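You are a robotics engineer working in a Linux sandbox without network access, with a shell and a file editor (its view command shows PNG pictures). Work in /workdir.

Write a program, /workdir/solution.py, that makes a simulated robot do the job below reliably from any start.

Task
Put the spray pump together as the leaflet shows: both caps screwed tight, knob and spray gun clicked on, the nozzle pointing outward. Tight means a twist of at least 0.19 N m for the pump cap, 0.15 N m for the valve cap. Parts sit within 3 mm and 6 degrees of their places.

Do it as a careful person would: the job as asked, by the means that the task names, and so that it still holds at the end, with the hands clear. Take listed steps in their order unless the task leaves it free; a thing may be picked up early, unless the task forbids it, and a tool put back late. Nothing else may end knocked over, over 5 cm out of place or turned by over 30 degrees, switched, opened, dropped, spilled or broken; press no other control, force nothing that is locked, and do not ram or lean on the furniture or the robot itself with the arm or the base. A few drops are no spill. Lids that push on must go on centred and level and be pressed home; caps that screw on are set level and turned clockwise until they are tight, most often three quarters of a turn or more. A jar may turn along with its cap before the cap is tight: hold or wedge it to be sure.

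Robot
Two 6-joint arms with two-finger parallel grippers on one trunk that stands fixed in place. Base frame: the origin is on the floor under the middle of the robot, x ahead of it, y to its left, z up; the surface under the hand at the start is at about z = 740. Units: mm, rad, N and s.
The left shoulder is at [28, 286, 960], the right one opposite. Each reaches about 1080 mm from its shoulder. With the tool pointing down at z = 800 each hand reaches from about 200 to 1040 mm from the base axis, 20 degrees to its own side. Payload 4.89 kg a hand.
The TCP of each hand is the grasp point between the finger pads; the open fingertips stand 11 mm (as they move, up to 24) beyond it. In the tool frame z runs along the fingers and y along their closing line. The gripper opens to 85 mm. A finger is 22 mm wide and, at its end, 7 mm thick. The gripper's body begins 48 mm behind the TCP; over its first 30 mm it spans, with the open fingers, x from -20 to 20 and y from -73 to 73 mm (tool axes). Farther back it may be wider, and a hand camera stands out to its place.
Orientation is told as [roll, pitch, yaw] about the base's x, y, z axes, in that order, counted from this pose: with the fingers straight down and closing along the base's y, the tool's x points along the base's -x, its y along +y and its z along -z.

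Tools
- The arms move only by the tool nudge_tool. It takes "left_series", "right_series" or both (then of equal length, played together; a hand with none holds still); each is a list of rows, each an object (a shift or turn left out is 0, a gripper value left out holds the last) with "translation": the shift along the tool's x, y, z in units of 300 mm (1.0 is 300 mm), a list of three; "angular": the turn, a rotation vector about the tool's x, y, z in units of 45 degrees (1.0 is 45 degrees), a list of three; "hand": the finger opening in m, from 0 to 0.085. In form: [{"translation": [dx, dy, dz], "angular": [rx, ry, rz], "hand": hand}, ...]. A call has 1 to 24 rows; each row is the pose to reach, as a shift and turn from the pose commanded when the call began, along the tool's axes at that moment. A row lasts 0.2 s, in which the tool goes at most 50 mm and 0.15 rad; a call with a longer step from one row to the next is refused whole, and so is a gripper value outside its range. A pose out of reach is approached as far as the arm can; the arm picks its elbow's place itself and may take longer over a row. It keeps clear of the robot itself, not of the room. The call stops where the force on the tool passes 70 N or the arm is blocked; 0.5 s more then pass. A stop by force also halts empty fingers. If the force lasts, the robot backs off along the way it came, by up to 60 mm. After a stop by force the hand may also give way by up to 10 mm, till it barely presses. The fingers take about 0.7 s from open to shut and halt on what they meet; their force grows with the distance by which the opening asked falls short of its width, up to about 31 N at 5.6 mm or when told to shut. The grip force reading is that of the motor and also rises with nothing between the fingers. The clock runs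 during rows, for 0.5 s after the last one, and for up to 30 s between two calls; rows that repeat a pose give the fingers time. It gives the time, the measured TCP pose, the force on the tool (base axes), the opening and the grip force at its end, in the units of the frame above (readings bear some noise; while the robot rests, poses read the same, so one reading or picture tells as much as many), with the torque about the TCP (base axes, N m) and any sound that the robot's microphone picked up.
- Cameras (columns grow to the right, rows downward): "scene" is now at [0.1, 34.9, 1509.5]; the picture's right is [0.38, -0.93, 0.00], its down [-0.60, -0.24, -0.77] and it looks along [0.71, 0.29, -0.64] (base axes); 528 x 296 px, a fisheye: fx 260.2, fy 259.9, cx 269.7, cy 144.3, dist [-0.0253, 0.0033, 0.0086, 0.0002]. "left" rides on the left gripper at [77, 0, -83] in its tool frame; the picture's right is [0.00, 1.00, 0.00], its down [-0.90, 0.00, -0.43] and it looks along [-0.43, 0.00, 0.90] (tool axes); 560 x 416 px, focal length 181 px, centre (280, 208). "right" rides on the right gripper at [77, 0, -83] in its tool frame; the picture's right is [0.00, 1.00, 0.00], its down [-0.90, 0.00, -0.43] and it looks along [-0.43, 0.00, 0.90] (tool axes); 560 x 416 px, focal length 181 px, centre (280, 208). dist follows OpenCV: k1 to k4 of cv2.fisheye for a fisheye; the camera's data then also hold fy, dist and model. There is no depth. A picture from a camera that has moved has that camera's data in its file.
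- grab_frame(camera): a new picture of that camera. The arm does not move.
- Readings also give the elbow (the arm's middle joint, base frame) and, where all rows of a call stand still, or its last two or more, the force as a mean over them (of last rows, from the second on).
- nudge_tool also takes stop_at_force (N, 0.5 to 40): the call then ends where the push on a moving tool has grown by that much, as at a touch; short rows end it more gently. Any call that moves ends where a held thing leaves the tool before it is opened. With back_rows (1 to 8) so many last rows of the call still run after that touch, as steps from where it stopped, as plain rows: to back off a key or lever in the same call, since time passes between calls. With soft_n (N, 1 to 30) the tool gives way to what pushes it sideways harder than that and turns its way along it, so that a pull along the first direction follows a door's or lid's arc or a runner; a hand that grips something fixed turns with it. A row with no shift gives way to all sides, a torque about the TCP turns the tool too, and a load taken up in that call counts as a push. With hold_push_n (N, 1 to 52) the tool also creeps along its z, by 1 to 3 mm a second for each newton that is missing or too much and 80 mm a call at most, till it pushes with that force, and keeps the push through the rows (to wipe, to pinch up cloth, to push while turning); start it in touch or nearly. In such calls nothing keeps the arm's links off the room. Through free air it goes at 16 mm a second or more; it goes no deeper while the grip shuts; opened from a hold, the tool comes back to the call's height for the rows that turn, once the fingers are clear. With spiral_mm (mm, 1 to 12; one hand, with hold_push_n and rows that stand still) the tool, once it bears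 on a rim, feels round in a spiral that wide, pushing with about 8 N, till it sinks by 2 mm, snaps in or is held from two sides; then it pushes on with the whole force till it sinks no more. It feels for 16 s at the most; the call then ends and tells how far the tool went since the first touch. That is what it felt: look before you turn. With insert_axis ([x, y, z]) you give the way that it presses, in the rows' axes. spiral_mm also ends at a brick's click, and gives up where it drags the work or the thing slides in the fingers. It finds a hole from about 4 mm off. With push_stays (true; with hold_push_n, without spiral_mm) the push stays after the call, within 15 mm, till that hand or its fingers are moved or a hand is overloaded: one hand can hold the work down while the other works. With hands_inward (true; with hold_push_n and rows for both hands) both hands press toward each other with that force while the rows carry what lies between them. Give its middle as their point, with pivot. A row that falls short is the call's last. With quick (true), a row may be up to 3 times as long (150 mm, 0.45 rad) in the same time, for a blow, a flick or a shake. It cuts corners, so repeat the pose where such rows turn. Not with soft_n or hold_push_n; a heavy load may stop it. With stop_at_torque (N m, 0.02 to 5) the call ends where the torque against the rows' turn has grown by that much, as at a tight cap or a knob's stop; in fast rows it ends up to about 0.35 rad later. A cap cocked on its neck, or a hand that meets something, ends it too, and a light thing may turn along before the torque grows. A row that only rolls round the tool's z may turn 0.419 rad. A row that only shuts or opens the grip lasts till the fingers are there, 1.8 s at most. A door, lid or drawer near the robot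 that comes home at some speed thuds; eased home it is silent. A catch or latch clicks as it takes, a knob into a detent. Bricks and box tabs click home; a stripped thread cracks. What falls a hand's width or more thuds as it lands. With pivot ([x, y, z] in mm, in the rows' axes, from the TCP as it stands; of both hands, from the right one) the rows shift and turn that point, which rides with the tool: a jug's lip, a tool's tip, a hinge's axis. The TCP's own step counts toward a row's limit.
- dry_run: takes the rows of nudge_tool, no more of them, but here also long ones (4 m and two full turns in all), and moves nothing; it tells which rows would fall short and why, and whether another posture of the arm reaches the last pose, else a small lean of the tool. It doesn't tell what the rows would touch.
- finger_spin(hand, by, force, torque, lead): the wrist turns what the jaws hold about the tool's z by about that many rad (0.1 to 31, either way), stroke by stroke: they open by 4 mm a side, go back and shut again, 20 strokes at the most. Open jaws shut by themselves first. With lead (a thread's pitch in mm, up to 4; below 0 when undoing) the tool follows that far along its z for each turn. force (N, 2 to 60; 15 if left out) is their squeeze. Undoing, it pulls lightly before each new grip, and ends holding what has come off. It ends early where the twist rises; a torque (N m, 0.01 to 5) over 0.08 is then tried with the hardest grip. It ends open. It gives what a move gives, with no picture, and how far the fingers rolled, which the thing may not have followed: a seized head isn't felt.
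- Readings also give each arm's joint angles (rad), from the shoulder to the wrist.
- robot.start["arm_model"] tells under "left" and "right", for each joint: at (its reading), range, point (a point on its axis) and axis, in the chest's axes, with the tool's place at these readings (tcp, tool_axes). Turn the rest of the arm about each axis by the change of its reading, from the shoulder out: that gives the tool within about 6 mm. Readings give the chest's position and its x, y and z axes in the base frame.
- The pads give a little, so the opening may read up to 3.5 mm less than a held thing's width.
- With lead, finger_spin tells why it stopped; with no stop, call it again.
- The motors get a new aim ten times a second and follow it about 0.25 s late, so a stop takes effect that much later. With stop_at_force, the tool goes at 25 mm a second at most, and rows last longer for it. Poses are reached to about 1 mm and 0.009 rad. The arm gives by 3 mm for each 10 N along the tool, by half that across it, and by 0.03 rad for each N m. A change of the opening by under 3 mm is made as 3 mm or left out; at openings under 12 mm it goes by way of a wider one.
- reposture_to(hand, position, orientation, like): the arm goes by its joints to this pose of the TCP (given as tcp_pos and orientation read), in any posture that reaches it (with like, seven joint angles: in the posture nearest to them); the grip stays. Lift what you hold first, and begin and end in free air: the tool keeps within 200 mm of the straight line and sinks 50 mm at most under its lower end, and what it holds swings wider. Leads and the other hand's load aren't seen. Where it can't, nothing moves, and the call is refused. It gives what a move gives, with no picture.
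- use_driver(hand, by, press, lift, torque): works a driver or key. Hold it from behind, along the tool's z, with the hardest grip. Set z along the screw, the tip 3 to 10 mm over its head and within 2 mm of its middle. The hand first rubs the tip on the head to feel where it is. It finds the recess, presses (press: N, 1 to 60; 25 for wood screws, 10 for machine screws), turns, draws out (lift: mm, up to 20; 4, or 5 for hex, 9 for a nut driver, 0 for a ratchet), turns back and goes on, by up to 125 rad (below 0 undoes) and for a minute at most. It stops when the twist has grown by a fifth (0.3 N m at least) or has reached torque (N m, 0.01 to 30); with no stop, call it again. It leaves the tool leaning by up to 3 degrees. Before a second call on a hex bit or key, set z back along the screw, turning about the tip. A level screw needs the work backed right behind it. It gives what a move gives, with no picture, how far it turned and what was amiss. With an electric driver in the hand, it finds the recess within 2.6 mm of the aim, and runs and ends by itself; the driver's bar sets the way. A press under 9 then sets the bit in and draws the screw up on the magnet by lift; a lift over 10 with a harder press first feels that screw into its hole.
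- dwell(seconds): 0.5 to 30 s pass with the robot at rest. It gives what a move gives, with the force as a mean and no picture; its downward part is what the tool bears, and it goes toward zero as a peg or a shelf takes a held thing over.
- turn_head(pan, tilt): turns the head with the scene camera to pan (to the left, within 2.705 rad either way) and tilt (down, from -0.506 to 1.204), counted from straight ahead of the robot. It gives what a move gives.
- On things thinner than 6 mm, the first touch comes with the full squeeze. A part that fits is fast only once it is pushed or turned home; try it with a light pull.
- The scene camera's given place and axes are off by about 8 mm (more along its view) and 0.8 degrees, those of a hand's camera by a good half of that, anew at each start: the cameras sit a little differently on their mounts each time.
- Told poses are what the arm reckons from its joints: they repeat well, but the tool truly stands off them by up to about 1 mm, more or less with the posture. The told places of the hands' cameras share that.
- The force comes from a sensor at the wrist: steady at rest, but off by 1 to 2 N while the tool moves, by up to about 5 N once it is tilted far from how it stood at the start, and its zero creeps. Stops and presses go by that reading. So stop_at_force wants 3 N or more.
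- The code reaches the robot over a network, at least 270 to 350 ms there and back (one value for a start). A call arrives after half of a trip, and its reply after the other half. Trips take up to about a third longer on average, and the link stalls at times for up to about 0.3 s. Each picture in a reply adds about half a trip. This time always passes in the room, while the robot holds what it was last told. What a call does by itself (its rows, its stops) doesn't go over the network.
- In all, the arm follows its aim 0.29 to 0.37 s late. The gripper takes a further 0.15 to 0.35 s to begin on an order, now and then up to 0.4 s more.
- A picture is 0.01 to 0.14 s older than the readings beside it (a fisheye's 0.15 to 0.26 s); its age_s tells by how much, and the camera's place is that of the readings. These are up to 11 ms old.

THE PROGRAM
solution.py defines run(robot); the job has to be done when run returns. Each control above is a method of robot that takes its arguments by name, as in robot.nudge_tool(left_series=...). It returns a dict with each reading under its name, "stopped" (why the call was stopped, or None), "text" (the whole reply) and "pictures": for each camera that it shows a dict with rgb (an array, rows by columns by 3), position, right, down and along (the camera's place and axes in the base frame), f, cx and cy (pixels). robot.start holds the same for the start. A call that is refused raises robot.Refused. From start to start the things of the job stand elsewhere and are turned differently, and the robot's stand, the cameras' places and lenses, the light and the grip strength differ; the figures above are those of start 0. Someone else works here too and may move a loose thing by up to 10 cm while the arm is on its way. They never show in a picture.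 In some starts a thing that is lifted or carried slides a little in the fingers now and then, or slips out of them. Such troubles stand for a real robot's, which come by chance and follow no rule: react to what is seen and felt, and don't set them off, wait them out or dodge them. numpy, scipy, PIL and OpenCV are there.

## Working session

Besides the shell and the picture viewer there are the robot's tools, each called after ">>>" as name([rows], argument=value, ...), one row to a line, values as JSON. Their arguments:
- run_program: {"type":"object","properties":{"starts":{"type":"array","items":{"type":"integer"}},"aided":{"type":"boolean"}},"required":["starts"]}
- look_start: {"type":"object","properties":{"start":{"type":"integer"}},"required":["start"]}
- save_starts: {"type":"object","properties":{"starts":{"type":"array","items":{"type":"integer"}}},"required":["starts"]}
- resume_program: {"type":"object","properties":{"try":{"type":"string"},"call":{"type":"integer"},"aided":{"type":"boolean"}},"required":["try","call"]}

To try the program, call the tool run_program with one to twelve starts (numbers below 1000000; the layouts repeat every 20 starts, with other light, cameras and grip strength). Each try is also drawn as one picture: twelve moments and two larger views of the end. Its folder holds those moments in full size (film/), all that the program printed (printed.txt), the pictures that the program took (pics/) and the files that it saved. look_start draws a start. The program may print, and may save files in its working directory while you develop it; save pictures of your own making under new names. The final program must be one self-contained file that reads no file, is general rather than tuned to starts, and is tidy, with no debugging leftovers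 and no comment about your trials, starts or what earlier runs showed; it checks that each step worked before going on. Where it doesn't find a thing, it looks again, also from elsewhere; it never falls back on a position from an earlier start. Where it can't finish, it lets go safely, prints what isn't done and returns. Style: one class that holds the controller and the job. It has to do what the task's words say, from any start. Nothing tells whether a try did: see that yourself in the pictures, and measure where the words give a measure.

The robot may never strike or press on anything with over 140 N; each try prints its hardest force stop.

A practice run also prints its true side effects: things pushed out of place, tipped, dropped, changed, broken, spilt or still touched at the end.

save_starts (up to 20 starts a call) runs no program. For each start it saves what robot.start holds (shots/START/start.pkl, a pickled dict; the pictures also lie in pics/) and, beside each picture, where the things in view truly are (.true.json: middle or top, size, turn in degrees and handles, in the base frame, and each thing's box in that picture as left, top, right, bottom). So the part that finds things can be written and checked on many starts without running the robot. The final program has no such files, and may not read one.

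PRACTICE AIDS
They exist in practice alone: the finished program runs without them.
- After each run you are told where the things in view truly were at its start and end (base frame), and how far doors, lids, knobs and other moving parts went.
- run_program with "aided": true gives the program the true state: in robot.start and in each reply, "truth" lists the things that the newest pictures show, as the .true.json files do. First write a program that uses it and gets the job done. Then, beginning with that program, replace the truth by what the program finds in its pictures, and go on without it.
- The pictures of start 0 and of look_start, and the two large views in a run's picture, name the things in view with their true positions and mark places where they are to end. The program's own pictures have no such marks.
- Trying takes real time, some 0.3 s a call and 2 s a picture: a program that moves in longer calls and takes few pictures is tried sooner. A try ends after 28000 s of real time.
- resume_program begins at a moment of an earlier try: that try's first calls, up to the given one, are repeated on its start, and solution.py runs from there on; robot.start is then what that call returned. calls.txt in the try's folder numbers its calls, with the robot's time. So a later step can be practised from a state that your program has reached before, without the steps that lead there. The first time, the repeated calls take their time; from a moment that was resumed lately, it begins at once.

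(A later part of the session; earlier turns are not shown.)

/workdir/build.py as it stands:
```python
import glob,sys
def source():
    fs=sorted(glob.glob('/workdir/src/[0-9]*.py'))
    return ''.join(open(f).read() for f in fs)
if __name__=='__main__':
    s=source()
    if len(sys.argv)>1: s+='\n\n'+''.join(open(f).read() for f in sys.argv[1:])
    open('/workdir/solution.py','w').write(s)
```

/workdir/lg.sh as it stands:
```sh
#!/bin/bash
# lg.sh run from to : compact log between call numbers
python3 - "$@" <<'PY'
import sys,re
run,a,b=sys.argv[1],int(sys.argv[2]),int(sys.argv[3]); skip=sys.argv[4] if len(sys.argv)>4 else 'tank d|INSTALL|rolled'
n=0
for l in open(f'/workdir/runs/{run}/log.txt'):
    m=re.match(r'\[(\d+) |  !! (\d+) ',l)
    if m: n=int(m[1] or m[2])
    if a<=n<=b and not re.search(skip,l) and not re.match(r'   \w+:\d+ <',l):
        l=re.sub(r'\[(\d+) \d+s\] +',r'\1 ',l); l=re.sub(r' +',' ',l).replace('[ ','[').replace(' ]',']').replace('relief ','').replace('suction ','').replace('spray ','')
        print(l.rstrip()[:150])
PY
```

>>> run_program(starts=[112,113,114,115,116,117,118,119,123,127,138,139], aided=false)

```text
start 112: the program ran to its end; ended at 1122 s after 431 calls; force stops 0; side effects: none; picture: runs/023_start112/film.png
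truly, at the start (base frame, mm): neck gasket middle [369.0, 2.0, 758.0], turned 62.0 degrees; pump barrel middle [495.0, 286.0, 806.0], turned -38.0 degrees; pump piston middle [595.0, 260.0, 819.0], turned -90.0 degrees; suction tube middle [595.0, -230.0, 820.0], turned -90.0 degrees; relief valve middle [438.0, -210.0, 767.0], turned -109.0 degrees; pump cap middle [346.0, 141.0, 770.0], turned 57.0 degrees; pump knob middle [465.0, -385.0, 769.0], turned -177.0 degrees; spray gun middle [571.0, -351.0, 764.0], turned -134.0 degrees; valve cap middle [387.0, -112.0, 766.0], turned -3.0 degrees; pump tank middle [535.0, -30.0, 820.0], turned -90.0 degrees; spray pump board middle [515.0, -30.0, 776.0], turned -90.0 degrees; spray pump leaflet middle [837.0, -75.0, 873.0], turned -92.0 degrees
truly, at the end (base frame, mm): pump piston middle [536.0, -30.0, 867.0], turned -125.0 degrees; pump cap middle [535.0, -30.0, 888.0], turned 22.0 degrees; pump knob middle [536.0, -30.0, 938.0], turned -139.0 degrees; spray gun middle [531.0, -115.0, 899.0], turned -94.0 degrees; valve cap middle [538.0, 35.0, 884.0], turned -20.0 degrees
truly, parts that move: teal card box right front ear turns from 90 (shut) to 0 (open) degrees: -0 at the start, -0 to -0 on the way, -0 at the end; teal card box right side turns from 90 (shut) to 0 (open) degrees: 0 at the start, 0 to 0 on the way, 0 at the end; teal card box right back ear turns from 90 (shut) to 0 (open) degrees: 0 at the start, 0 to 0 on the way, 0 at the end; teal card box right lid wing turns from 90 (shut) to 0 (open) degrees: 0 at the start, 0 to 0 on the way, 0 at the end
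suction tube: it slipped out of the fingers
spray gun: it slipped out of the fingers
The spray pump is put together.

start 113: the program ran to its end; ended at 987 s after 415 calls; force stops 0; side effects: none; picture: runs/023_start113/film.png
truly, at the start (base frame, mm): neck gasket middle [654.0, 231.0, 758.0], turned -3.0 degrees; pump barrel middle [363.0, 271.0, 806.0], turned 103.0 degrees; pump piston middle [595.0, 360.0, 819.0], turned -90.0 degrees; suction tube middle [595.0, -130.0, 820.0], turned -90.0 degrees; relief valve middle [644.0, -208.0, 767.0], turned -156.0 degrees; pump cap middle [391.0, 150.0, 772.0], turned 138.0 degrees; pump knob middle [493.0, -242.0, 769.0], turned 132.0 degrees; spray gun middle [499.0, -159.0, 764.0], turned -131.0 degrees; valve cap middle [446.0, -67.0, 766.0], turned -3.0 degrees; spray pump leaflet middle [828.0, -35.0, 873.0], turned -81.0 degrees; pump tank middle [535.0, 70.0, 820.0], turned -90.0 degrees
truly, at the end (base frame, mm): pump piston middle [534.0, 68.0, 867.0], turned -130.0 degrees; pump cap middle [534.0, 69.0, 888.0], turned 116.0 degrees; pump knob middle [534.0, 68.0, 938.0], turned 172.0 degrees; spray gun middle [532.0, -15.0, 899.0], turned -92.0 degrees; valve cap middle [535.0, 135.0, 884.0], turned -18.0 degrees
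valve cap: it slipped out of the fingers
barrel: it slipped out of the fingers
The spray pump is put together.

start 114: the program ran to its end; ended at 916 s after 364 calls; force stops 0; side effects: none; picture: runs/023_start114/film.png
truly, at the start (base frame, mm): neck gasket middle [429.0, 281.0, 758.0], turned 60.0 degrees; pump barrel middle [585.0, 225.0, 806.0], turned 57.0 degrees; pump piston middle [645.0, 360.0, 819.0], turned -90.0 degrees; suction tube middle [645.0, -130.0, 820.0], turned -90.0 degrees; relief valve middle [691.0, -224.0, 767.0], turned -28.0 degrees; pump cap middle [488.0, 417.0, 772.0], turned 150.0 degrees; pump knob middle [493.0, -294.0, 769.0], turned 55.0 degrees; spray gun middle [492.0, -221.0, 764.0], turned 8.0 degrees; valve cap middle [457.0, 175.0, 766.0], turned -49.0 degrees; pump tank middle [585.0, 70.0, 820.0], turned -90.0 degrees; spray pump board middle [565.0, 70.0, 776.0], turned -90.0 degrees
truly, at the end (base frame, mm): pump piston middle [585.0, 69.0, 867.0], turned -111.0 degrees; pump cap middle [586.0, 69.0, 888.0], turned 100.0 degrees; pump knob middle [585.0, 69.0, 938.0], turned 114.0 degrees; spray gun middle [584.0, -15.0, 899.0], turned -91.0 degrees; valve cap middle [587.0, 135.0, 884.0], turned -95.0 degrees
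The spray pump is put together.

start 115: the program ran to its end; ended at 925 s after 367 calls; force stops 0; side effects: none; picture: runs/023_start115/film.png
truly, at the start (base frame, mm): neck gasket middle [705.0, 291.0, 758.0], turned -112.0 degrees; pump barrel middle [707.0, 489.0, 806.0], turned 169.0 degrees; pump piston middle [745.0, 410.0, 819.0], turned -90.0 degrees; suction tube middle [745.0, -80.0, 820.0], turned -90.0 degrees; relief valve middle [787.0, -134.0, 767.0], turned -105.0 degrees; pump cap middle [792.0, 274.0, 772.0], turned 119.0 degrees; pump knob middle [688.0, -221.0, 769.0], turned -20.0 degrees; spray gun middle [687.0, -157.0, 764.0], turned 16.0 degrees; valve cap middle [551.0, -152.0, 766.0], turned -153.0 degrees; pump tank middle [685.0, 120.0, 820.0], turned -90.0 degrees; spray pump board middle [665.0, 120.0, 776.0], turned -90.0 degrees; spray pump leaflet middle [998.0, 195.0, 873.0], turned -101.0 degrees
truly, at the end (base frame, mm): pump piston middle [685.0, 119.0, 867.0], turned -120.0 degrees; pump cap middle [685.0, 119.0, 888.0], turned 99.0 degrees; pump knob middle [685.0, 119.0, 938.0], turned 61.0 degrees; spray gun middle [685.0, 35.0, 899.0], turned -91.0 degrees; valve cap middle [685.0, 185.0, 884.0], turned -158.0 degrees
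truly, parts that move: teal card box right side turns from 90 (shut) to 0 (open) degrees: 0 at the start, 0 to 0 on the way, 0 at the end
The spray pump is put together.

start 116: the program ran to its end; ended at 909 s after 360 calls; force stops 0; side effects: none; picture: runs/023_start116/film.png
truly, at the start (base frame, mm): neck gasket middle [662.0, 329.0, 758.0], turned 137.0 degrees; pump barrel middle [753.0, 92.0, 806.0], turned -47.0 degrees; pump piston middle [695.0, 260.0, 819.0], turned -90.0 degrees; suction tube middle [695.0, -230.0, 820.0], turned -90.0 degrees; relief valve middle [632.0, -377.0, 767.0], turned 5.0 degrees; pump cap middle [512.0, 151.0, 772.0], turned -162.0 degrees; pump knob middle [733.0, -338.0, 769.0], turned -72.0 degrees; spray gun middle [613.0, -279.0, 764.0], turned 178.0 degrees; valve cap middle [661.0, -415.0, 766.0], turned -164.0 degrees; pump tank middle [635.0, -30.0, 820.0], turned -90.0 degrees; spray pump board middle [615.0, -30.0, 776.0], turned -90.0 degrees; spray pump leaflet middle [917.0, 81.0, 873.0], turned -91.0 degrees
truly, at the end (base frame, mm): pump piston middle [635.0, -30.0, 867.0], turned -121.0 degrees; pump cap middle [635.0, -30.0, 888.0], turned 178.0 degrees; pump knob middle [635.0, -30.0, 938.0], turned -43.0 degrees; spray gun middle [632.0, -114.0, 899.0], turned -92.0 degrees; valve cap middle [638.0, 36.0, 884.0], turned -138.0 degrees
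The spray pump is put together.

start 117: the program ran to its end; ended at 908 s after 356 calls; force stops 0; side effects: none; picture: runs/023_start117/film.png
truly, at the start (base frame, mm): neck gasket middle [632.0, 74.0, 758.0], turned 89.0 degrees; pump barrel middle [652.0, 388.0, 806.0], turned 92.0 degrees; pump piston middle [595.0, 410.0, 819.0], turned -90.0 degrees; suction tube middle [595.0, -80.0, 820.0], turned -90.0 degrees; relief valve middle [593.0, -191.0, 767.0], turned 79.0 degrees; pump cap middle [406.0, 113.0, 772.0], turned 30.0 degrees; pump knob middle [511.0, -201.0, 769.0], turned -50.0 degrees; spray gun middle [535.0, -108.0, 764.0], turned 69.0 degrees; valve cap middle [403.0, -157.0, 766.0], turned -42.0 degrees; pump tank middle [535.0, 120.0, 820.0], turned -90.0 degrees; spray pump leaflet middle [819.0, 194.0, 873.0], turned -82.0 degrees; spray pump board middle [515.0, 120.0, 776.0], turned -90.0 degrees
truly, at the end (base frame, mm): pump piston middle [536.0, 119.0, 867.0], turned -121.0 degrees; pump cap middle [535.0, 119.0, 888.0], turned 20.0 degrees; pump knob middle [536.0, 119.0, 938.0], turned -32.0 degrees; spray gun middle [532.0, 35.0, 899.0], turned -91.0 degrees; valve cap middle [538.0, 185.0, 884.0], turned -38.0 degrees
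The spray pump is put together.

start 118: the program ran to its end; ended at 912 s after 361 calls; force stops 0; side effects: none; picture: runs/023_start118/film.png
truly, at the start (base frame, mm): neck gasket middle [527.0, -22.0, 758.0], turned -2.0 degrees; pump barrel middle [742.0, 96.0, 806.0], turned 164.0 degrees; pump piston middle [695.0, 260.0, 819.0], turned -90.0 degrees; suction tube middle [695.0, -230.0, 820.0], turned -90.0 degrees; relief valve middle [532.0, -361.0, 767.0], turned 121.0 degrees; pump cap middle [575.0, 209.0, 772.0], turned -80.0 degrees; pump knob middle [638.0, -220.0, 769.0], turned -113.0 degrees; spray gun middle [755.0, -295.0, 763.0], turned 1.0 degrees; valve cap middle [716.0, -123.0, 766.0], turned 13.0 degrees; pump tank middle [635.0, -30.0, 820.0], turned -90.0 degrees; spray pump board middle [615.0, -30.0, 776.0], turned -90.0 degrees
truly, at the end (base frame, mm): pump piston middle [635.0, -30.0, 867.0], turned -122.0 degrees; pump cap middle [635.0, -31.0, 888.0], turned -102.0 degrees; pump knob middle [635.0, -30.0, 938.0], turned 56.0 degrees; spray gun middle [632.0, -115.0, 899.0], turned -91.0 degrees; valve cap middle [638.0, 35.0, 884.0], turned 69.0 degrees
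The spray pump is put together.

start 119: the program ran to its end; ended at 1062 s after 375 calls; force stops 0; side effects: none; picture: runs/023_start119/film.png
truly, at the start (base frame, mm): neck gasket middle [469.0, 49.0, 758.0], turned 90.0 degrees; pump barrel middle [715.0, 268.0, 806.0], turned -116.0 degrees; pump piston middle [645.0, 210.0, 819.0], turned -90.0 degrees; suction tube middle [645.0, -280.0, 820.0], turned -90.0 degrees; relief valve middle [689.0, -337.0, 767.0], turned 19.0 degrees; pump cap middle [595.0, 65.0, 772.0], turned 18.0 degrees; pump knob middle [481.0, -450.0, 769.0], turned 173.0 degrees; spray gun middle [491.0, -318.0, 764.0], turned 83.0 degrees; valve cap middle [412.0, -33.0, 766.0], turned -143.0 degrees; pump tank middle [585.0, -80.0, 820.0], turned -90.0 degrees; spray pump board middle [565.0, -80.0, 776.0], turned -90.0 degrees
truly, at the end (base frame, mm): pump piston middle [585.0, -82.0, 867.0], turned -111.0 degrees; pump cap middle [585.0, -81.0, 888.0], turned 72.0 degrees; pump knob middle [585.0, -82.0, 938.0], turned -152.0 degrees; spray gun middle [582.0, -165.0, 899.0], turned -92.0 degrees; valve cap middle [588.0, -15.0, 884.0], turned -161.0 degrees
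The spray pump is put together.

start 123: the program ran to its end; ended at 1031 s after 394 calls; force stops 0; side effects: none; picture: runs/023_start123/film.png
truly, at the start (base frame, mm): neck gasket middle [512.0, 217.0, 758.0], turned -98.0 degrees; pump barrel middle [729.0, 274.0, 806.0], turned -158.0 degrees; pump piston middle [695.0, 410.0, 819.0], turned -90.0 degrees; suction tube middle [695.0, -80.0, 820.0], turned -90.0 degrees; relief valve middle [592.0, -249.0, 767.0], turned -75.0 degrees; pump cap middle [527.0, 449.0, 772.0], turned 16.0 degrees; pump knob middle [592.0, -116.0, 769.0], turned -88.0 degrees; spray gun middle [680.0, -218.0, 764.0], turned 12.0 degrees; valve cap middle [647.0, -21.0, 766.0], turned -179.0 degrees; pump tank middle [635.0, 120.0, 820.0], turned -90.0 degrees; spray pump board middle [615.0, 120.0, 776.0], turned -90.0 degrees
truly, at the end (base frame, mm): pump piston middle [635.0, 118.0, 867.0], turned -121.0 degrees; pump cap middle [635.0, 119.0, 888.0], turned 28.0 degrees; pump knob middle [635.0, 118.0, 938.0], turned -69.0 degrees; spray gun middle [631.0, 35.0, 899.0], turned -93.0 degrees; valve cap middle [638.0, 185.0, 884.0], turned 104.0 degrees
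pump cap: it slipped out of the fingers
The spray pump is put together.

start 127: the program ran to its end; ended at 1010 s after 368 calls; force stops 0; side effects: none; picture: runs/023_start127/film.png
truly, at the start (base frame, mm): neck gasket middle [735.0, 110.0, 758.0], turned 16.0 degrees; pump barrel middle [595.0, 508.0, 806.0], turned -5.0 degrees; pump piston middle [695.0, 410.0, 819.0], turned -90.0 degrees; suction tube middle [695.0, -80.0, 820.0], turned -90.0 degrees; relief valve middle [592.0, -125.0, 767.0], turned 166.0 degrees; pump cap middle [483.0, 473.0, 772.0], turned 102.0 degrees; pump knob middle [592.0, -177.0, 769.0], turned 150.0 degrees; spray gun middle [766.0, -156.0, 764.0], turned -63.0 degrees; valve cap middle [680.0, -39.0, 766.0], turned 2.0 degrees; pump tank middle [635.0, 120.0, 820.0], turned -90.0 degrees; spray pump board middle [615.0, 120.0, 776.0], turned -90.0 degrees
truly, at the end (base frame, mm): pump piston middle [634.0, 119.0, 867.0], turned -117.0 degrees; pump cap middle [633.0, 119.0, 888.0], turned 42.0 degrees; pump knob middle [634.0, 119.0, 938.0], turned 174.0 degrees; spray gun middle [633.0, 34.0, 899.0], turned -91.0 degrees; valve cap middle [634.0, 185.0, 884.0], turned -51.0 degrees
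The spray pump is put together.

start 138: the program ran to its end; ended at 998 s after 376 calls; force stops 0; side effects: none; picture: runs/023_start138/film.png
truly, at the start (base frame, mm): neck gasket middle [527.0, -22.0, 758.0], turned -2.0 degrees; pump barrel middle [742.0, 96.0, 806.0], turned 164.0 degrees; pump piston middle [695.0, 260.0, 819.0], turned -90.0 degrees; suction tube middle [695.0, -230.0, 820.0], turned -90.0 degrees; relief valve middle [532.0, -361.0, 767.0], turned 121.0 degrees; pump cap middle [575.0, 209.0, 772.0], turned -80.0 degrees; pump knob middle [638.0, -220.0, 769.0], turned -113.0 degrees; spray gun middle [755.0, -295.0, 763.0], turned 1.0 degrees; valve cap middle [716.0, -123.0, 766.0], turned 13.0 degrees; pump tank middle [635.0, -30.0, 820.0], turned -90.0 degrees; spray pump board middle [615.0, -30.0, 776.0], turned -90.0 degrees
truly, at the end (base frame, mm): pump piston middle [635.0, -30.0, 867.0], turned -123.0 degrees; pump cap middle [635.0, -30.0, 888.0], turned -102.0 degrees; pump knob middle [635.0, -30.0, 938.0], turned 55.0 degrees; spray gun middle [632.0, -114.0, 899.0], turned -92.0 degrees; valve cap middle [638.0, 36.0, 884.0], turned -91.0 degrees
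The spray pump is put together.

start 139: the program ran to its end; ended at 896 s after 366 calls; force stops 0; side effects: none; picture: runs/023_start139/film.png
truly, at the start (base frame, mm): neck gasket middle [469.0, 49.0, 758.0], turned 90.0 degrees; pump barrel middle [715.0, 268.0, 806.0], turned -116.0 degrees; pump piston middle [645.0, 210.0, 819.0], turned -90.0 degrees; suction tube middle [645.0, -280.0, 820.0], turned -90.0 degrees; relief valve middle [689.0, -337.0, 767.0], turned 19.0 degrees; pump cap middle [595.0, 65.0, 772.0], turned 18.0 degrees; pump knob middle [481.0, -450.0, 769.0], turned 173.0 degrees; spray gun middle [491.0, -318.0, 764.0], turned 83.0 degrees; valve cap middle [412.0, -33.0, 766.0], turned -143.0 degrees; pump tank middle [585.0, -80.0, 820.0], turned -90.0 degrees; spray pump board middle [565.0, -80.0, 776.0], turned -90.0 degrees; spray pump leaflet middle [899.0, -55.0, 873.0], turned -88.0 degrees
truly, at the end (base frame, mm): pump piston middle [585.0, -81.0, 867.0], turned -114.0 degrees; pump cap middle [585.0, -81.0, 888.0], turned 67.0 degrees; pump knob middle [585.0, -81.0, 938.0], turned -139.0 degrees; spray gun middle [582.0, -165.0, 899.0], turned -92.0 degrees; valve cap middle [588.0, -15.0, 884.0], turned -160.0 degrees
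The spray pump is put together.
```

```bash
cd /workdir; grep -h "TIGHT" runs/023*/log.txt | awk '{print $4"/"$7 ,$5}' | sort -k2 | tr '\n' ';'; echo; for r in runs/023_*; do echo $r $(grep -E "GONE|REPLAN|SHOVE|NOROOM|SETDOWN|SLID|spiral_mm|REFUSED" $r/log.txt | awk '{print $3 ($3=="press"?"":"-"$4)}' | tr '\n' ' '); done; ./lg.sh 023_start119 30 140 'tank d|rolled|held|touch|rise|inspect'; ./lg.sh 023_start127 30 140 'tank d|rolled|held|touch|rise|inspect'
```

```text
0.35/7 pump;0.35/9 pump;0.36/6 pump;0.40/5 pump;0.44/7 pump;0.48/12 pump;0.50/7 pump;0.50/7 pump;0.50/9 pump;0.51/6 pump;0.54/9 pump;0.62/9 pump;0.27/2 valve;0.27/3 valve;0.27/4 valve;0.27/8 valve;0.28/2 valve;0.28/4 valve;0.28/9 valve;0.28/9 valve;0.29/4 valve;0.29/8 valve;0.31/3 valve;0.33/10 valve;
runs/023_start112 press SETDOWN-suction held-suction
runs/023_start113 held-gasket press press press
runs/023_start114 press
runs/023_start115 press press
runs/023_start116 press press
runs/023_start117 press press
runs/023_start118 press
runs/023_start119 REPLAN-relief press press press press GONE-knob REPLAN-knob press
runs/023_start123 GONE-suction GONE-pump REPLAN-pump press GONE-suction REPLAN-suction
runs/023_start127 press press press press
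runs/023_start138 GONE-valve GONE-suction held-spray press
runs/023_start139 press press press
34 cal right [585.3 -79.6 752.3] yaw 0.10 [-5.1 -1.4 7.4]
51 search piston 10 merit 0.60 0.65 0.56 [58.7 287. -0.1] 2.8s
51 search tube 10 merit 0.64 0.77 0.52 [58.9 -199.6 0.2] 2.5s
51 search knob 10 merit 0.58 0.88 0.38 [-105.1 -371. -0.] 2.8s
51 search gun 10 merit 0.72 0.78 0.67 [-127.7 -253.1 15.7] 7.5s
51 search valve cap 10 merit 0.66 0.72 0.60 [-174.6 47. 0.1] 2.7s
51 search gasket 10 merit 0.81 0.87 0.66 [-117.5 129.3 0.] 3.1s
51 search barrel 10 merit 0.64 0.86 0.48 [128.7 347.7 -0.1] 3.0s
51 search pump cap 10 merit 0.68 0.81 0.57 [10.4 142.5 0.] 3.1s
51 search valve 10 merit 0.49 0.51 0.47 [103.7 -260.1 0.] 2.1s
51 search piston 10 merit 0.60 0.65 0.56 [58.7 287. -0.1] 13.6s
51 search tube 10 merit 0.64 0.77 0.52 [58.9 -199.6 0.2] 14.2s
51 search knob 10 merit 0.58 0.88 0.38 [-105.1 -371. -0.] 11.8s
51 search barrel 10 merit 0.64 0.86 0.48 [128.7 347.7 -0.1] 11.2s
51 search valve 10 merit 0.51 0.56 0.46 [103.4 -258.5 0.1] 7.2s
51 INSTALL valve
52 plan valve right top 0 yaw 0 [0. -0. 0.] room 13.8 open 32
54 search valve 4 merit 0.54 0.55 0.52 [103.5 -258.4 0.1] 8.3s
56 search valve 5 merit 0.65 0.67 0.63 [103. -257.2 2.8] 9.3s
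56 REPLAN valve 2
56 plan valve right top 0 yaw 0 [-0.5 -1. 0.] room 11.2 open 32
59 search valve 5 merit 0.65 0.66 0.64 [103. -257.3 2.8] 8.0s
61 search valve 5 merit 0.66 0.68 0.65 [102.9 -257.3 2.9] 7.2s
65 take valve right w 12.0 [0.9 0. 43.9]
74 feel True foot [0. 65.9 114.6] F [0.0, 0.4, 1.1] None
76 press 9 {'spiral_mm': 3} [-0. 67.7 114.5] F [1.5, -1.5, 2.1]
86 INSTALL valve cap
87 plan valve cap left top 0 yaw -45 [0. 0. -0.] room 25.0 open 47.6
95 take valve cap left w 27.6 [0.1 -0. 32.6]
100 feel True foot [0.2 66.1 127.9] F [0.6, -0.2, -0.1] None
102 press 9 {'spiral_mm': 3} [0.9 67.9 121.5] F [-1.8, 0.6, 2.9]
103 feel True foot [0.8 67.9 121.5] F [0.0, -0.1, 0.6] None
116 press 6 {} F [1.3, 0.6, 3.4]
 !! 118 390.1 the twist at the wrist rose to the torque asked for
129 TIGHT 0.28 valve cap 9
139 INSTALL gasket
139 plan gasket left top 0 yaw -30 [-0. 0. 0.] room 25.0 open 25.2
34 cal right [634.4 119.9 752.1] yaw 0.08 [4.1 5.5 9.4]
51 search piston 10 merit 0.72 0.73 0.70 [60.9 291. -0.2] 0.6s
51 search tube 10 merit 0.79 0.88 0.72 [60.1 -198.1 0.2] 0.2s
51 search knob 10 merit 0.87 0.96 0.79 [-43.5 -297.5 0.3] 3.1s
51 search gun 10 merit 0.82 0.88 0.78 [149.9 -246.5 16.7] 8.2s
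51 search valve cap 10 merit 0.86 0.88 0.84 [44.7 -159. 0.1] 2.8s
51 search gasket 10 merit 0.89 0.91 0.83 [99.7 -9.8 0.] 3.1s
51 search barrel 10 merit 0.84 0.81 0.87 [-38.8 388.4 0.1] 2.7s
51 search pump cap 10 merit 0.73 0.85 0.62 [-151.6 354.9 0.1] 2.5s
51 search valve 10 merit 0.69 0.72 0.67 [-43.5 -246.5 0.] 2.6s
51 INSTALL valve
52 plan valve right top 0 yaw 60 [-0. 0. 0.] room 12.7 open 32
54 search valve 4 merit 0.73 0.73 0.72 [-43.6 -245.6 1.9] 6.7s
56 search valve 5 merit 0.64 0.68 0.60 [-44.1 -246. 1.7] 7.3s
60 take valve right w 12.0 [0.1 0. 42.9]
70 feel True foot [0.4 65.9 131.] F [0.2, -0.5, -1.0] None
72 press 9 {'spiral_mm': 3} [-1. 67.3 113.8] F [1.4, -2.9, 4.1]
73 feel True foot [-0.9 67.1 113.8] F [0.0, -2.3, 0.9] None
83 INSTALL valve cap
83 plan valve cap right top 6 yaw 65 [-5.4 2.5 0.] room 5.3 open 47.6
91 take valve cap right w 27.6 [-3. -0. 42.6]
101 feel True foot [-0.6 66.3 121.7] F [-0.3, -0.3, 0.8] None
114 press 6 {} F [-0.4, 0.2, 2.7]
 !! 116 364.1 the twist at the wrist rose to the torque asked for
121 TIGHT 0.31 valve cap 3
131 INSTALL gasket
131 plan gasket right top -12 yaw 165 [3.1 11.6 -0.] room 10.4 open 25.2
140 take gasket right w 9.2 [2. -19.2 30.9]
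```

```bash
cd /workdir; cp -r src src_023; echo "DROP={n:0.4 for n in PARTS}; SEED=7" > opt.py; python3 build.py dev.py opt.py; python3 lint.py
```

```text
unused: set()
```

>>> run_program(starts=[200,201,202,203,205,207,209,212,214,216,218,219], aided=true)

```text
start 200: the program ran to its end; ended at 1205 s after 501 calls; force stops 0; side effects: none; picture: runs/024_start200/film.png
truly, at the start (base frame, mm): neck gasket middle [530.0, 279.0, 758.0], turned 153.0 degrees; pump barrel middle [628.0, 155.0, 806.0], turned 177.0 degrees; pump piston middle [745.0, 310.0, 819.0], turned -90.0 degrees; suction tube middle [745.0, -180.0, 820.0], turned -90.0 degrees; relief valve middle [721.0, -226.0, 767.0], turned -7.0 degrees; pump cap middle [792.0, 94.0, 772.0], turned 125.0 degrees; pump knob middle [580.0, -336.0, 769.0], turned 14.0 degrees; spray gun middle [568.0, -184.0, 764.0], turned 166.0 degrees; valve cap middle [561.0, -62.0, 766.0], turned 5.0 degrees; pump tank middle [685.0, 20.0, 820.0], turned -90.0 degrees; spray pump board middle [665.0, 20.0, 776.0], turned -90.0 degrees; teal card box right side middle [523.0, 122.0, 636.0], turned to 0.0 degrees (shut 90.0, open 0.0)
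truly, at the end (base frame, mm): pump piston middle [685.0, 18.0, 867.0], turned -100.0 degrees; pump cap middle [685.0, 19.0, 888.0], turned -138.0 degrees; pump knob middle [685.0, 18.0, 938.0], turned 41.0 degrees; spray gun middle [682.0, -65.0, 899.0], turned -91.0 degrees; valve cap middle [688.0, 85.0, 884.0], turned 102.0 degrees
truly, parts that move: teal card box right side turns from 90 (shut) to 0 (open) degrees: 0 at the start, 0 to 0 on the way, 0 at the end
valve cap: it slipped out of the fingers
gasket: it slipped out of the fingers
piston: it slipped out of the fingers
pump cap: it slipped out of the fingers
spray gun: the other hand has no room to take it
The spray pump is put together.

start 201: the program ran to its end; ended at 954 s after 403 calls; force stops 0; side effects: none; picture: runs/024_start201/film.png
truly, at the start (base frame, mm): neck gasket middle [397.0, 12.0, 758.0], turned -149.0 degrees; pump barrel middle [367.0, 434.0, 806.0], turned 5.0 degrees; pump piston middle [595.0, 410.0, 819.0], turned -90.0 degrees; suction tube middle [595.0, -80.0, 820.0], turned -90.0 degrees; relief valve middle [530.0, -115.0, 767.0], turned 102.0 degrees; pump cap middle [379.0, 289.0, 772.0], turned 69.0 degrees; pump knob middle [434.0, -212.0, 769.0], turned -145.0 degrees; spray gun middle [509.0, -243.0, 764.0], turned -66.0 degrees; valve cap middle [429.0, -49.0, 766.0], turned -179.0 degrees; pump tank middle [535.0, 120.0, 820.0], turned -90.0 degrees; spray pump leaflet middle [836.0, 165.0, 873.0], turned -91.0 degrees
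truly, at the end (base frame, mm): pump piston middle [535.0, 119.0, 867.0], turned -120.0 degrees; pump cap middle [535.0, 119.0, 888.0], turned 38.0 degrees; pump knob middle [535.0, 119.0, 938.0], turned -91.0 degrees; spray gun middle [532.0, 35.0, 899.0], turned -90.0 degrees; valve cap middle [538.0, 185.0, 884.0], turned 135.0 degrees
gasket: it slipped out of the fingers
The spray pump is put together.

start 202: the program ran to its end; ended at 1185 s after 448 calls; force stops 0; side effects: none; picture: runs/024_start202/film.png
truly, at the start (base frame, mm): neck gasket middle [460.0, 177.0, 758.0], turned -80.0 degrees; pump barrel middle [458.0, -49.0, 806.0], turned -73.0 degrees; pump piston middle [645.0, 260.0, 819.0], turned -90.0 degrees; suction tube middle [645.0, -230.0, 820.0], turned -90.0 degrees; relief valve middle [632.0, -344.0, 767.0], turned -176.0 degrees; pump cap middle [431.0, 58.0, 772.0], turned -133.0 degrees; pump knob middle [620.0, -289.0, 769.0], turned -97.0 degrees; spray gun middle [695.0, -376.0, 764.0], turned 45.0 degrees; valve cap middle [451.0, -167.0, 766.0], turned -99.0 degrees; pump tank middle [585.0, -30.0, 820.0], turned -90.0 degrees; spray pump board middle [565.0, -30.0, 776.0], turned -90.0 degrees
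truly, at the end (base frame, mm): pump piston middle [584.0, -30.0, 867.0], turned -115.0 degrees; pump cap middle [585.0, -31.0, 888.0], turned -134.0 degrees; pump knob middle [584.0, -30.0, 938.0], turned 76.0 degrees; spray gun middle [582.0, -115.0, 899.0], turned -90.0 degrees; valve cap middle [587.0, 35.0, 884.0], turned -107.0 degrees
relief valve: it slipped out of the fingers
valve cap: it slipped out of the fingers
piston: it slipped out of the fingers
knob: it slipped out of the fingers
The spray pump is put together.

start 203: the program ran to its end; ended at 1095 s after 441 calls; force stops 0; side effects: none; picture: runs/024_start203/film.png
truly, at the start (base frame, mm): neck gasket middle [512.0, 217.0, 758.0], turned -98.0 degrees; pump barrel middle [729.0, 274.0, 806.0], turned -158.0 degrees; pump piston middle [695.0, 410.0, 819.0], turned -90.0 degrees; suction tube middle [695.0, -80.0, 820.0], turned -90.0 degrees; relief valve middle [592.0, -249.0, 767.0], turned -75.0 degrees; pump cap middle [527.0, 449.0, 772.0], turned 16.0 degrees; pump knob middle [592.0, -116.0, 769.0], turned -88.0 degrees; spray gun middle [680.0, -218.0, 764.0], turned 12.0 degrees; valve cap middle [647.0, -21.0, 766.0], turned -179.0 degrees; pump tank middle [635.0, 120.0, 820.0], turned -90.0 degrees; spray pump board middle [615.0, 120.0, 776.0], turned -90.0 degrees
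truly, at the end (base frame, mm): pump piston middle [636.0, 119.0, 867.0], turned -122.0 degrees; pump cap middle [635.0, 119.0, 888.0], turned -36.0 degrees; pump knob middle [636.0, 119.0, 938.0], turned -70.0 degrees; spray gun middle [631.0, 35.0, 899.0], turned -93.0 degrees; valve cap middle [638.0, 185.0, 884.0], turned 102.0 degrees
relief valve: it slipped out of the fingers
valve cap: it slipped out of the fingers
barrel: it slipped out of the fingers
spray gun: it slipped out of the fingers
The spray pump is put together.

start 205: the program ran to its end; ended at 1339 s after 492 calls; force stops 0; side effects: none; picture: runs/024_start205/film.png
truly, at the start (base frame, mm): neck gasket middle [660.0, 300.0, 758.0], turned -173.0 degrees; pump barrel middle [761.0, 417.0, 806.0], turned -67.0 degrees; pump piston middle [695.0, 360.0, 819.0], turned -90.0 degrees; suction tube middle [695.0, -130.0, 820.0], turned -90.0 degrees; relief valve middle [627.0, -141.0, 767.0], turned -19.0 degrees; pump cap middle [482.0, 74.0, 772.0], turned -18.0 degrees; pump knob middle [606.0, -248.0, 769.0], turned -32.0 degrees; spray gun middle [712.0, -205.0, 764.0], turned 99.0 degrees; valve cap middle [486.0, -167.0, 766.0], turned 142.0 degrees; pump tank middle [635.0, 70.0, 820.0], turned -90.0 degrees; spray pump leaflet middle [939.0, -9.0, 873.0], turned -78.0 degrees; spray pump board middle [615.0, 70.0, 776.0], turned -90.0 degrees
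truly, at the end (base frame, mm): pump piston middle [635.0, 70.0, 867.0], turned -120.0 degrees; pump cap middle [635.0, 71.0, 888.0], turned -30.0 degrees; pump knob middle [635.0, 70.0, 938.0], turned 172.0 degrees; spray gun middle [632.0, -14.0, 899.0], turned -91.0 degrees; valve cap middle [638.0, 136.0, 884.0], turned 109.0 degrees
relief valve: it slipped out of the fingers
valve cap: it slipped out of the fingers
gasket: it slipped out of the fingers
knob: it slipped out of the fingers
spray gun: it slipped out of the fingers
The spray pump is put together.

start 207: the program ran to its end; ended at 1572 s after 564 calls; force stops 0; side effects: none; picture: runs/024_start207/film.png
truly, at the start (base frame, mm): neck gasket middle [735.0, 110.0, 758.0], turned 16.0 degrees; pump barrel middle [595.0, 508.0, 806.0], turned -5.0 degrees; pump piston middle [695.0, 410.0, 819.0], turned -90.0 degrees; suction tube middle [695.0, -80.0, 820.0], turned -90.0 degrees; relief valve middle [592.0, -125.0, 767.0], turned 166.0 degrees; pump cap middle [483.0, 473.0, 772.0], turned 102.0 degrees; pump knob middle [592.0, -177.0, 769.0], turned 150.0 degrees; spray gun middle [766.0, -156.0, 764.0], turned -63.0 degrees; valve cap middle [680.0, -39.0, 766.0], turned 2.0 degrees; pump tank middle [635.0, 120.0, 820.0], turned -90.0 degrees; spray pump board middle [615.0, 120.0, 776.0], turned -90.0 degrees
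truly, at the end (base frame, mm): pump piston middle [635.0, 120.0, 867.0], turned -120.0 degrees; pump cap middle [635.0, 120.0, 888.0], turned 41.0 degrees; pump knob middle [635.0, 120.0, 938.0], turned 169.0 degrees; spray gun middle [635.0, 36.0, 899.0], turned -82.0 degrees; valve cap middle [637.0, 186.0, 884.0], turned -54.0 degrees
relief valve: it slipped out of the fingers
gasket: it slipped out of the fingers
piston: it slipped out of the fingers
spray gun: it does not sit in its place
spray gun: it does not sit in its place
spray gun: it does not sit in its place
spray gun: it does not sit in its place
spray gun: it does not sit in its place
spray gun: it does not sit in its place
spray gun: it does not sit in its place
spray gun: it does not sit in its place
Not done: spray gun

start 209: the program ran to its end; ended at 1192 s after 467 calls; force stops 0; side effects: none; picture: runs/024_start209/film.png
truly, at the start (base frame, mm): neck gasket middle [760.0, 76.0, 758.0], turned -136.0 degrees; pump barrel middle [472.0, 22.0, 806.0], turned 131.0 degrees; pump piston middle [695.0, 260.0, 819.0], turned -90.0 degrees; suction tube middle [695.0, -230.0, 820.0], turned -90.0 degrees; relief valve middle [733.0, -369.0, 767.0], turned 154.0 degrees; pump cap middle [589.0, 327.0, 772.0], turned -147.0 degrees; pump knob middle [615.0, -267.0, 769.0], turned 76.0 degrees; spray gun middle [631.0, -365.0, 764.0], turned -121.0 degrees; valve cap middle [480.0, -346.0, 766.0], turned -59.0 degrees; pump tank middle [635.0, -30.0, 820.0], turned -90.0 degrees; spray pump board middle [615.0, -30.0, 776.0], turned -90.0 degrees
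truly, at the end (base frame, mm): pump piston middle [635.0, -30.0, 867.0], turned -123.0 degrees; pump cap middle [635.0, -30.0, 888.0], turned -176.0 degrees; pump knob middle [635.0, -30.0, 938.0], turned -27.0 degrees; spray gun middle [631.0, -114.0, 899.0], turned -94.0 degrees; valve cap middle [638.0, 36.0, 884.0], turned -36.0 degrees
knob: it slipped out of the fingers
spray gun: it slipped out of the fingers
The spray pump is put together.

start 212: the program ran to its end; ended at 1096 s after 428 calls; force stops 0; side effects: none; picture: runs/024_start212/film.png
truly, at the start (base frame, mm): neck gasket middle [369.0, 2.0, 758.0], turned 62.0 degrees; pump barrel middle [495.0, 286.0, 806.0], turned -38.0 degrees; pump piston middle [595.0, 260.0, 819.0], turned -90.0 degrees; suction tube middle [595.0, -230.0, 820.0], turned -90.0 degrees; relief valve middle [438.0, -210.0, 767.0], turned -109.0 degrees; pump cap middle [346.0, 142.0, 770.0], turned 57.0 degrees; pump knob middle [465.0, -385.0, 769.0], turned -177.0 degrees; spray gun middle [571.0, -351.0, 764.0], turned -134.0 degrees; valve cap middle [387.0, -112.0, 766.0], turned -3.0 degrees; pump tank middle [535.0, -30.0, 820.0], turned -90.0 degrees; spray pump board middle [515.0, -30.0, 776.0], turned -90.0 degrees; spray pump leaflet middle [837.0, -75.0, 873.0], turned -92.0 degrees
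truly, at the end (base frame, mm): pump piston middle [536.0, -31.0, 867.0], turned -121.0 degrees; pump cap middle [535.0, -31.0, 888.0], turned 21.0 degrees; pump knob middle [535.0, -31.0, 938.0], turned -138.0 degrees; spray gun middle [531.0, -115.0, 899.0], turned -93.0 degrees; valve cap middle [537.0, 35.0, 884.0], turned -20.0 degrees
truly, parts that move: teal card box right front ear turns from 90 (shut) to 0 (open) degrees: -0 at the start, -0 to -0 on the way, -0 at the end; teal card box right side turns from 90 (shut) to 0 (open) degrees: 0 at the start, 0 to 0 on the way, 0 at the end; teal card box right back ear turns from 90 (shut) to 0 (open) degrees: 0 at the start, 0 to 0 on the way, 0 at the end; teal card box right lid wing turns from 90 (shut) to 0 (open) degrees: 0 at the start, 0 to 0 on the way, 0 at the end
gasket: it slipped out of the fingers
piston: it slipped out of the fingers
spray gun: it slipped out of the fingers
The spray pump is put together.

start 214: the program ran to its end; ended at 1447 s after 527 calls; force stops 0; side effects: none; picture: runs/024_start214/film.png
truly, at the start (base frame, mm): neck gasket middle [429.0, 281.0, 758.0], turned 60.0 degrees; pump barrel middle [585.0, 225.0, 806.0], turned 57.0 degrees; pump piston middle [645.0, 360.0, 819.0], turned -90.0 degrees; suction tube middle [645.0, -130.0, 820.0], turned -90.0 degrees; relief valve middle [691.0, -224.0, 767.0], turned -28.0 degrees; pump cap middle [488.0, 417.0, 772.0], turned 150.0 degrees; pump knob middle [493.0, -294.0, 769.0], turned 55.0 degrees; spray gun middle [492.0, -221.0, 764.0], turned 8.0 degrees; valve cap middle [457.0, 175.0, 766.0], turned -49.0 degrees; pump tank middle [585.0, 70.0, 820.0], turned -90.0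 degrees; spray pump board middle [565.0, 70.0, 776.0], turned -90.0 degrees
truly, at the end (base frame, mm): pump piston middle [584.0, 68.0, 867.0], turned -124.0 degrees; pump cap middle [584.0, 69.0, 888.0], turned 99.0 degrees; pump knob middle [584.0, 68.0, 938.0], turned 114.0 degrees; spray gun middle [583.0, -15.0, 899.0], turned -90.0 degrees; valve cap middle [586.0, 135.0, 884.0], turned 141.0 degrees
relief valve: it slipped out of the fingers
relief valve: it is not in its place
valve cap: it slipped out of the fingers
barrel: it slipped out of the fingers
piston: it slipped out of the fingers
spray gun: it slipped out of the fingers
spray gun: it slipped out of the fingers
spray gun: it slipped out of the fingers
The spray pump is put together.

start 216: the program ran to its end; ended at 1146 s after 430 calls; force stops 0; side effects: none; picture: runs/024_start216/film.png
truly, at the start (base frame, mm): neck gasket middle [662.0, 329.0, 758.0], turned 137.0 degrees; pump barrel middle [753.0, 92.0, 806.0], turned -47.0 degrees; pump piston middle [695.0, 260.0, 819.0], turned -90.0 degrees; suction tube middle [695.0, -230.0, 820.0], turned -90.0 degrees; relief valve middle [632.0, -377.0, 767.0], turned 5.0 degrees; pump cap middle [512.0, 151.0, 772.0], turned -162.0 degrees; pump knob middle [733.0, -338.0, 769.0], turned -72.0 degrees; spray gun middle [613.0, -279.0, 764.0], turned 178.0 degrees; valve cap middle [661.0, -415.0, 766.0], turned -164.0 degrees; pump tank middle [635.0, -30.0, 820.0], turned -90.0 degrees; spray pump board middle [615.0, -30.0, 776.0], turned -90.0 degrees
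truly, at the end (base frame, mm): pump piston middle [635.0, -32.0, 867.0], turned -121.0 degrees; pump cap middle [635.0, -31.0, 888.0], turned -151.0 degrees; pump knob middle [635.0, -32.0, 938.0], turned -59.0 degrees; spray gun middle [632.0, -115.0, 899.0], turned -91.0 degrees; valve cap middle [638.0, 35.0, 884.0], turned -141.0 degrees
pump cap: it slipped out of the fingers
suction tube: it slipped out of the fingers
suction tube: it is not in its place
The spray pump is put together.

start 218: the program ran to its end; ended at 1181 s after 458 calls; force stops 0; side effects: none; picture: runs/024_start218/film.png
truly, at the start (base frame, mm): neck gasket middle [527.0, -22.0, 758.0], turned -2.0 degrees; pump barrel middle [742.0, 96.0, 806.0], turned 164.0 degrees; pump piston middle [695.0, 260.0, 819.0], turned -90.0 degrees; suction tube middle [695.0, -230.0, 820.0], turned -90.0 degrees; relief valve middle [532.0, -361.0, 767.0], turned 120.0 degrees; pump cap middle [575.0, 209.0, 772.0], turned -80.0 degrees; pump knob middle [638.0, -220.0, 769.0], turned -113.0 degrees; spray gun middle [755.0, -296.0, 763.0], turned 1.0 degrees; valve cap middle [716.0, -123.0, 766.0], turned 13.0 degrees; pump tank middle [635.0, -30.0, 820.0], turned -90.0 degrees; spray pump board middle [615.0, -30.0, 776.0], turned -90.0 degrees
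truly, at the end (base frame, mm): pump piston middle [635.0, -31.0, 867.0], turned -103.0 degrees; pump cap middle [635.0, -31.0, 888.0], turned -102.0 degrees; pump knob middle [635.0, -31.0, 938.0], turned -137.0 degrees; spray gun middle [632.0, -115.0, 899.0], turned -91.0 degrees; valve cap middle [638.0, 35.0, 884.0], turned -91.0 degrees
barrel: it slipped out of the fingers
piston: it slipped out of the fingers
knob: it slipped out of the fingers
The spray pump is put together.

start 219: the program ran to its end; ended at 1663 s after 582 calls; force stops 0; side effects: none; picture: runs/024_start219/film.png
truly, at the start (base frame, mm): neck gasket middle [469.0, 49.0, 758.0], turned 90.0 degrees; pump barrel middle [715.0, 268.0, 806.0], turned -116.0 degrees; pump piston middle [645.0, 210.0, 819.0], turned -90.0 degrees; suction tube middle [645.0, -280.0, 820.0], turned -90.0 degrees; relief valve middle [689.0, -337.0, 767.0], turned 19.0 degrees; pump cap middle [595.0, 65.0, 772.0], turned 18.0 degrees; pump knob middle [481.0, -450.0, 769.0], turned 173.0 degrees; spray gun middle [491.0, -317.0, 764.0], turned 83.0 degrees; valve cap middle [412.0, -33.0, 766.0], turned -143.0 degrees; pump tank middle [585.0, -80.0, 820.0], turned -90.0 degrees; spray pump board middle [565.0, -80.0, 776.0], turned -90.0 degrees; spray pump leaflet middle [899.0, -55.0, 873.0], turned -88.0 degrees
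truly, at the end (base frame, mm): pump piston middle [584.0, -80.0, 867.0], turned -122.0 degrees; pump cap middle [585.0, -81.0, 888.0], turned -5.0 degrees; pump knob middle [584.0, -80.0, 938.0], turned -109.0 degrees; spray gun middle [582.0, -165.0, 899.0], turned -92.0 degrees; valve cap middle [587.0, -15.0, 884.0], turned 168.0 degrees
valve cap: it slipped out of the fingers
barrel: it slipped out of the fingers
piston: it slipped out of the fingers
knob: it slipped out of the fingers
suction tube: it slipped out of the fingers
suction tube: it is not in its place
spray gun: it slipped out of the fingers
The spray pump is put together.
```

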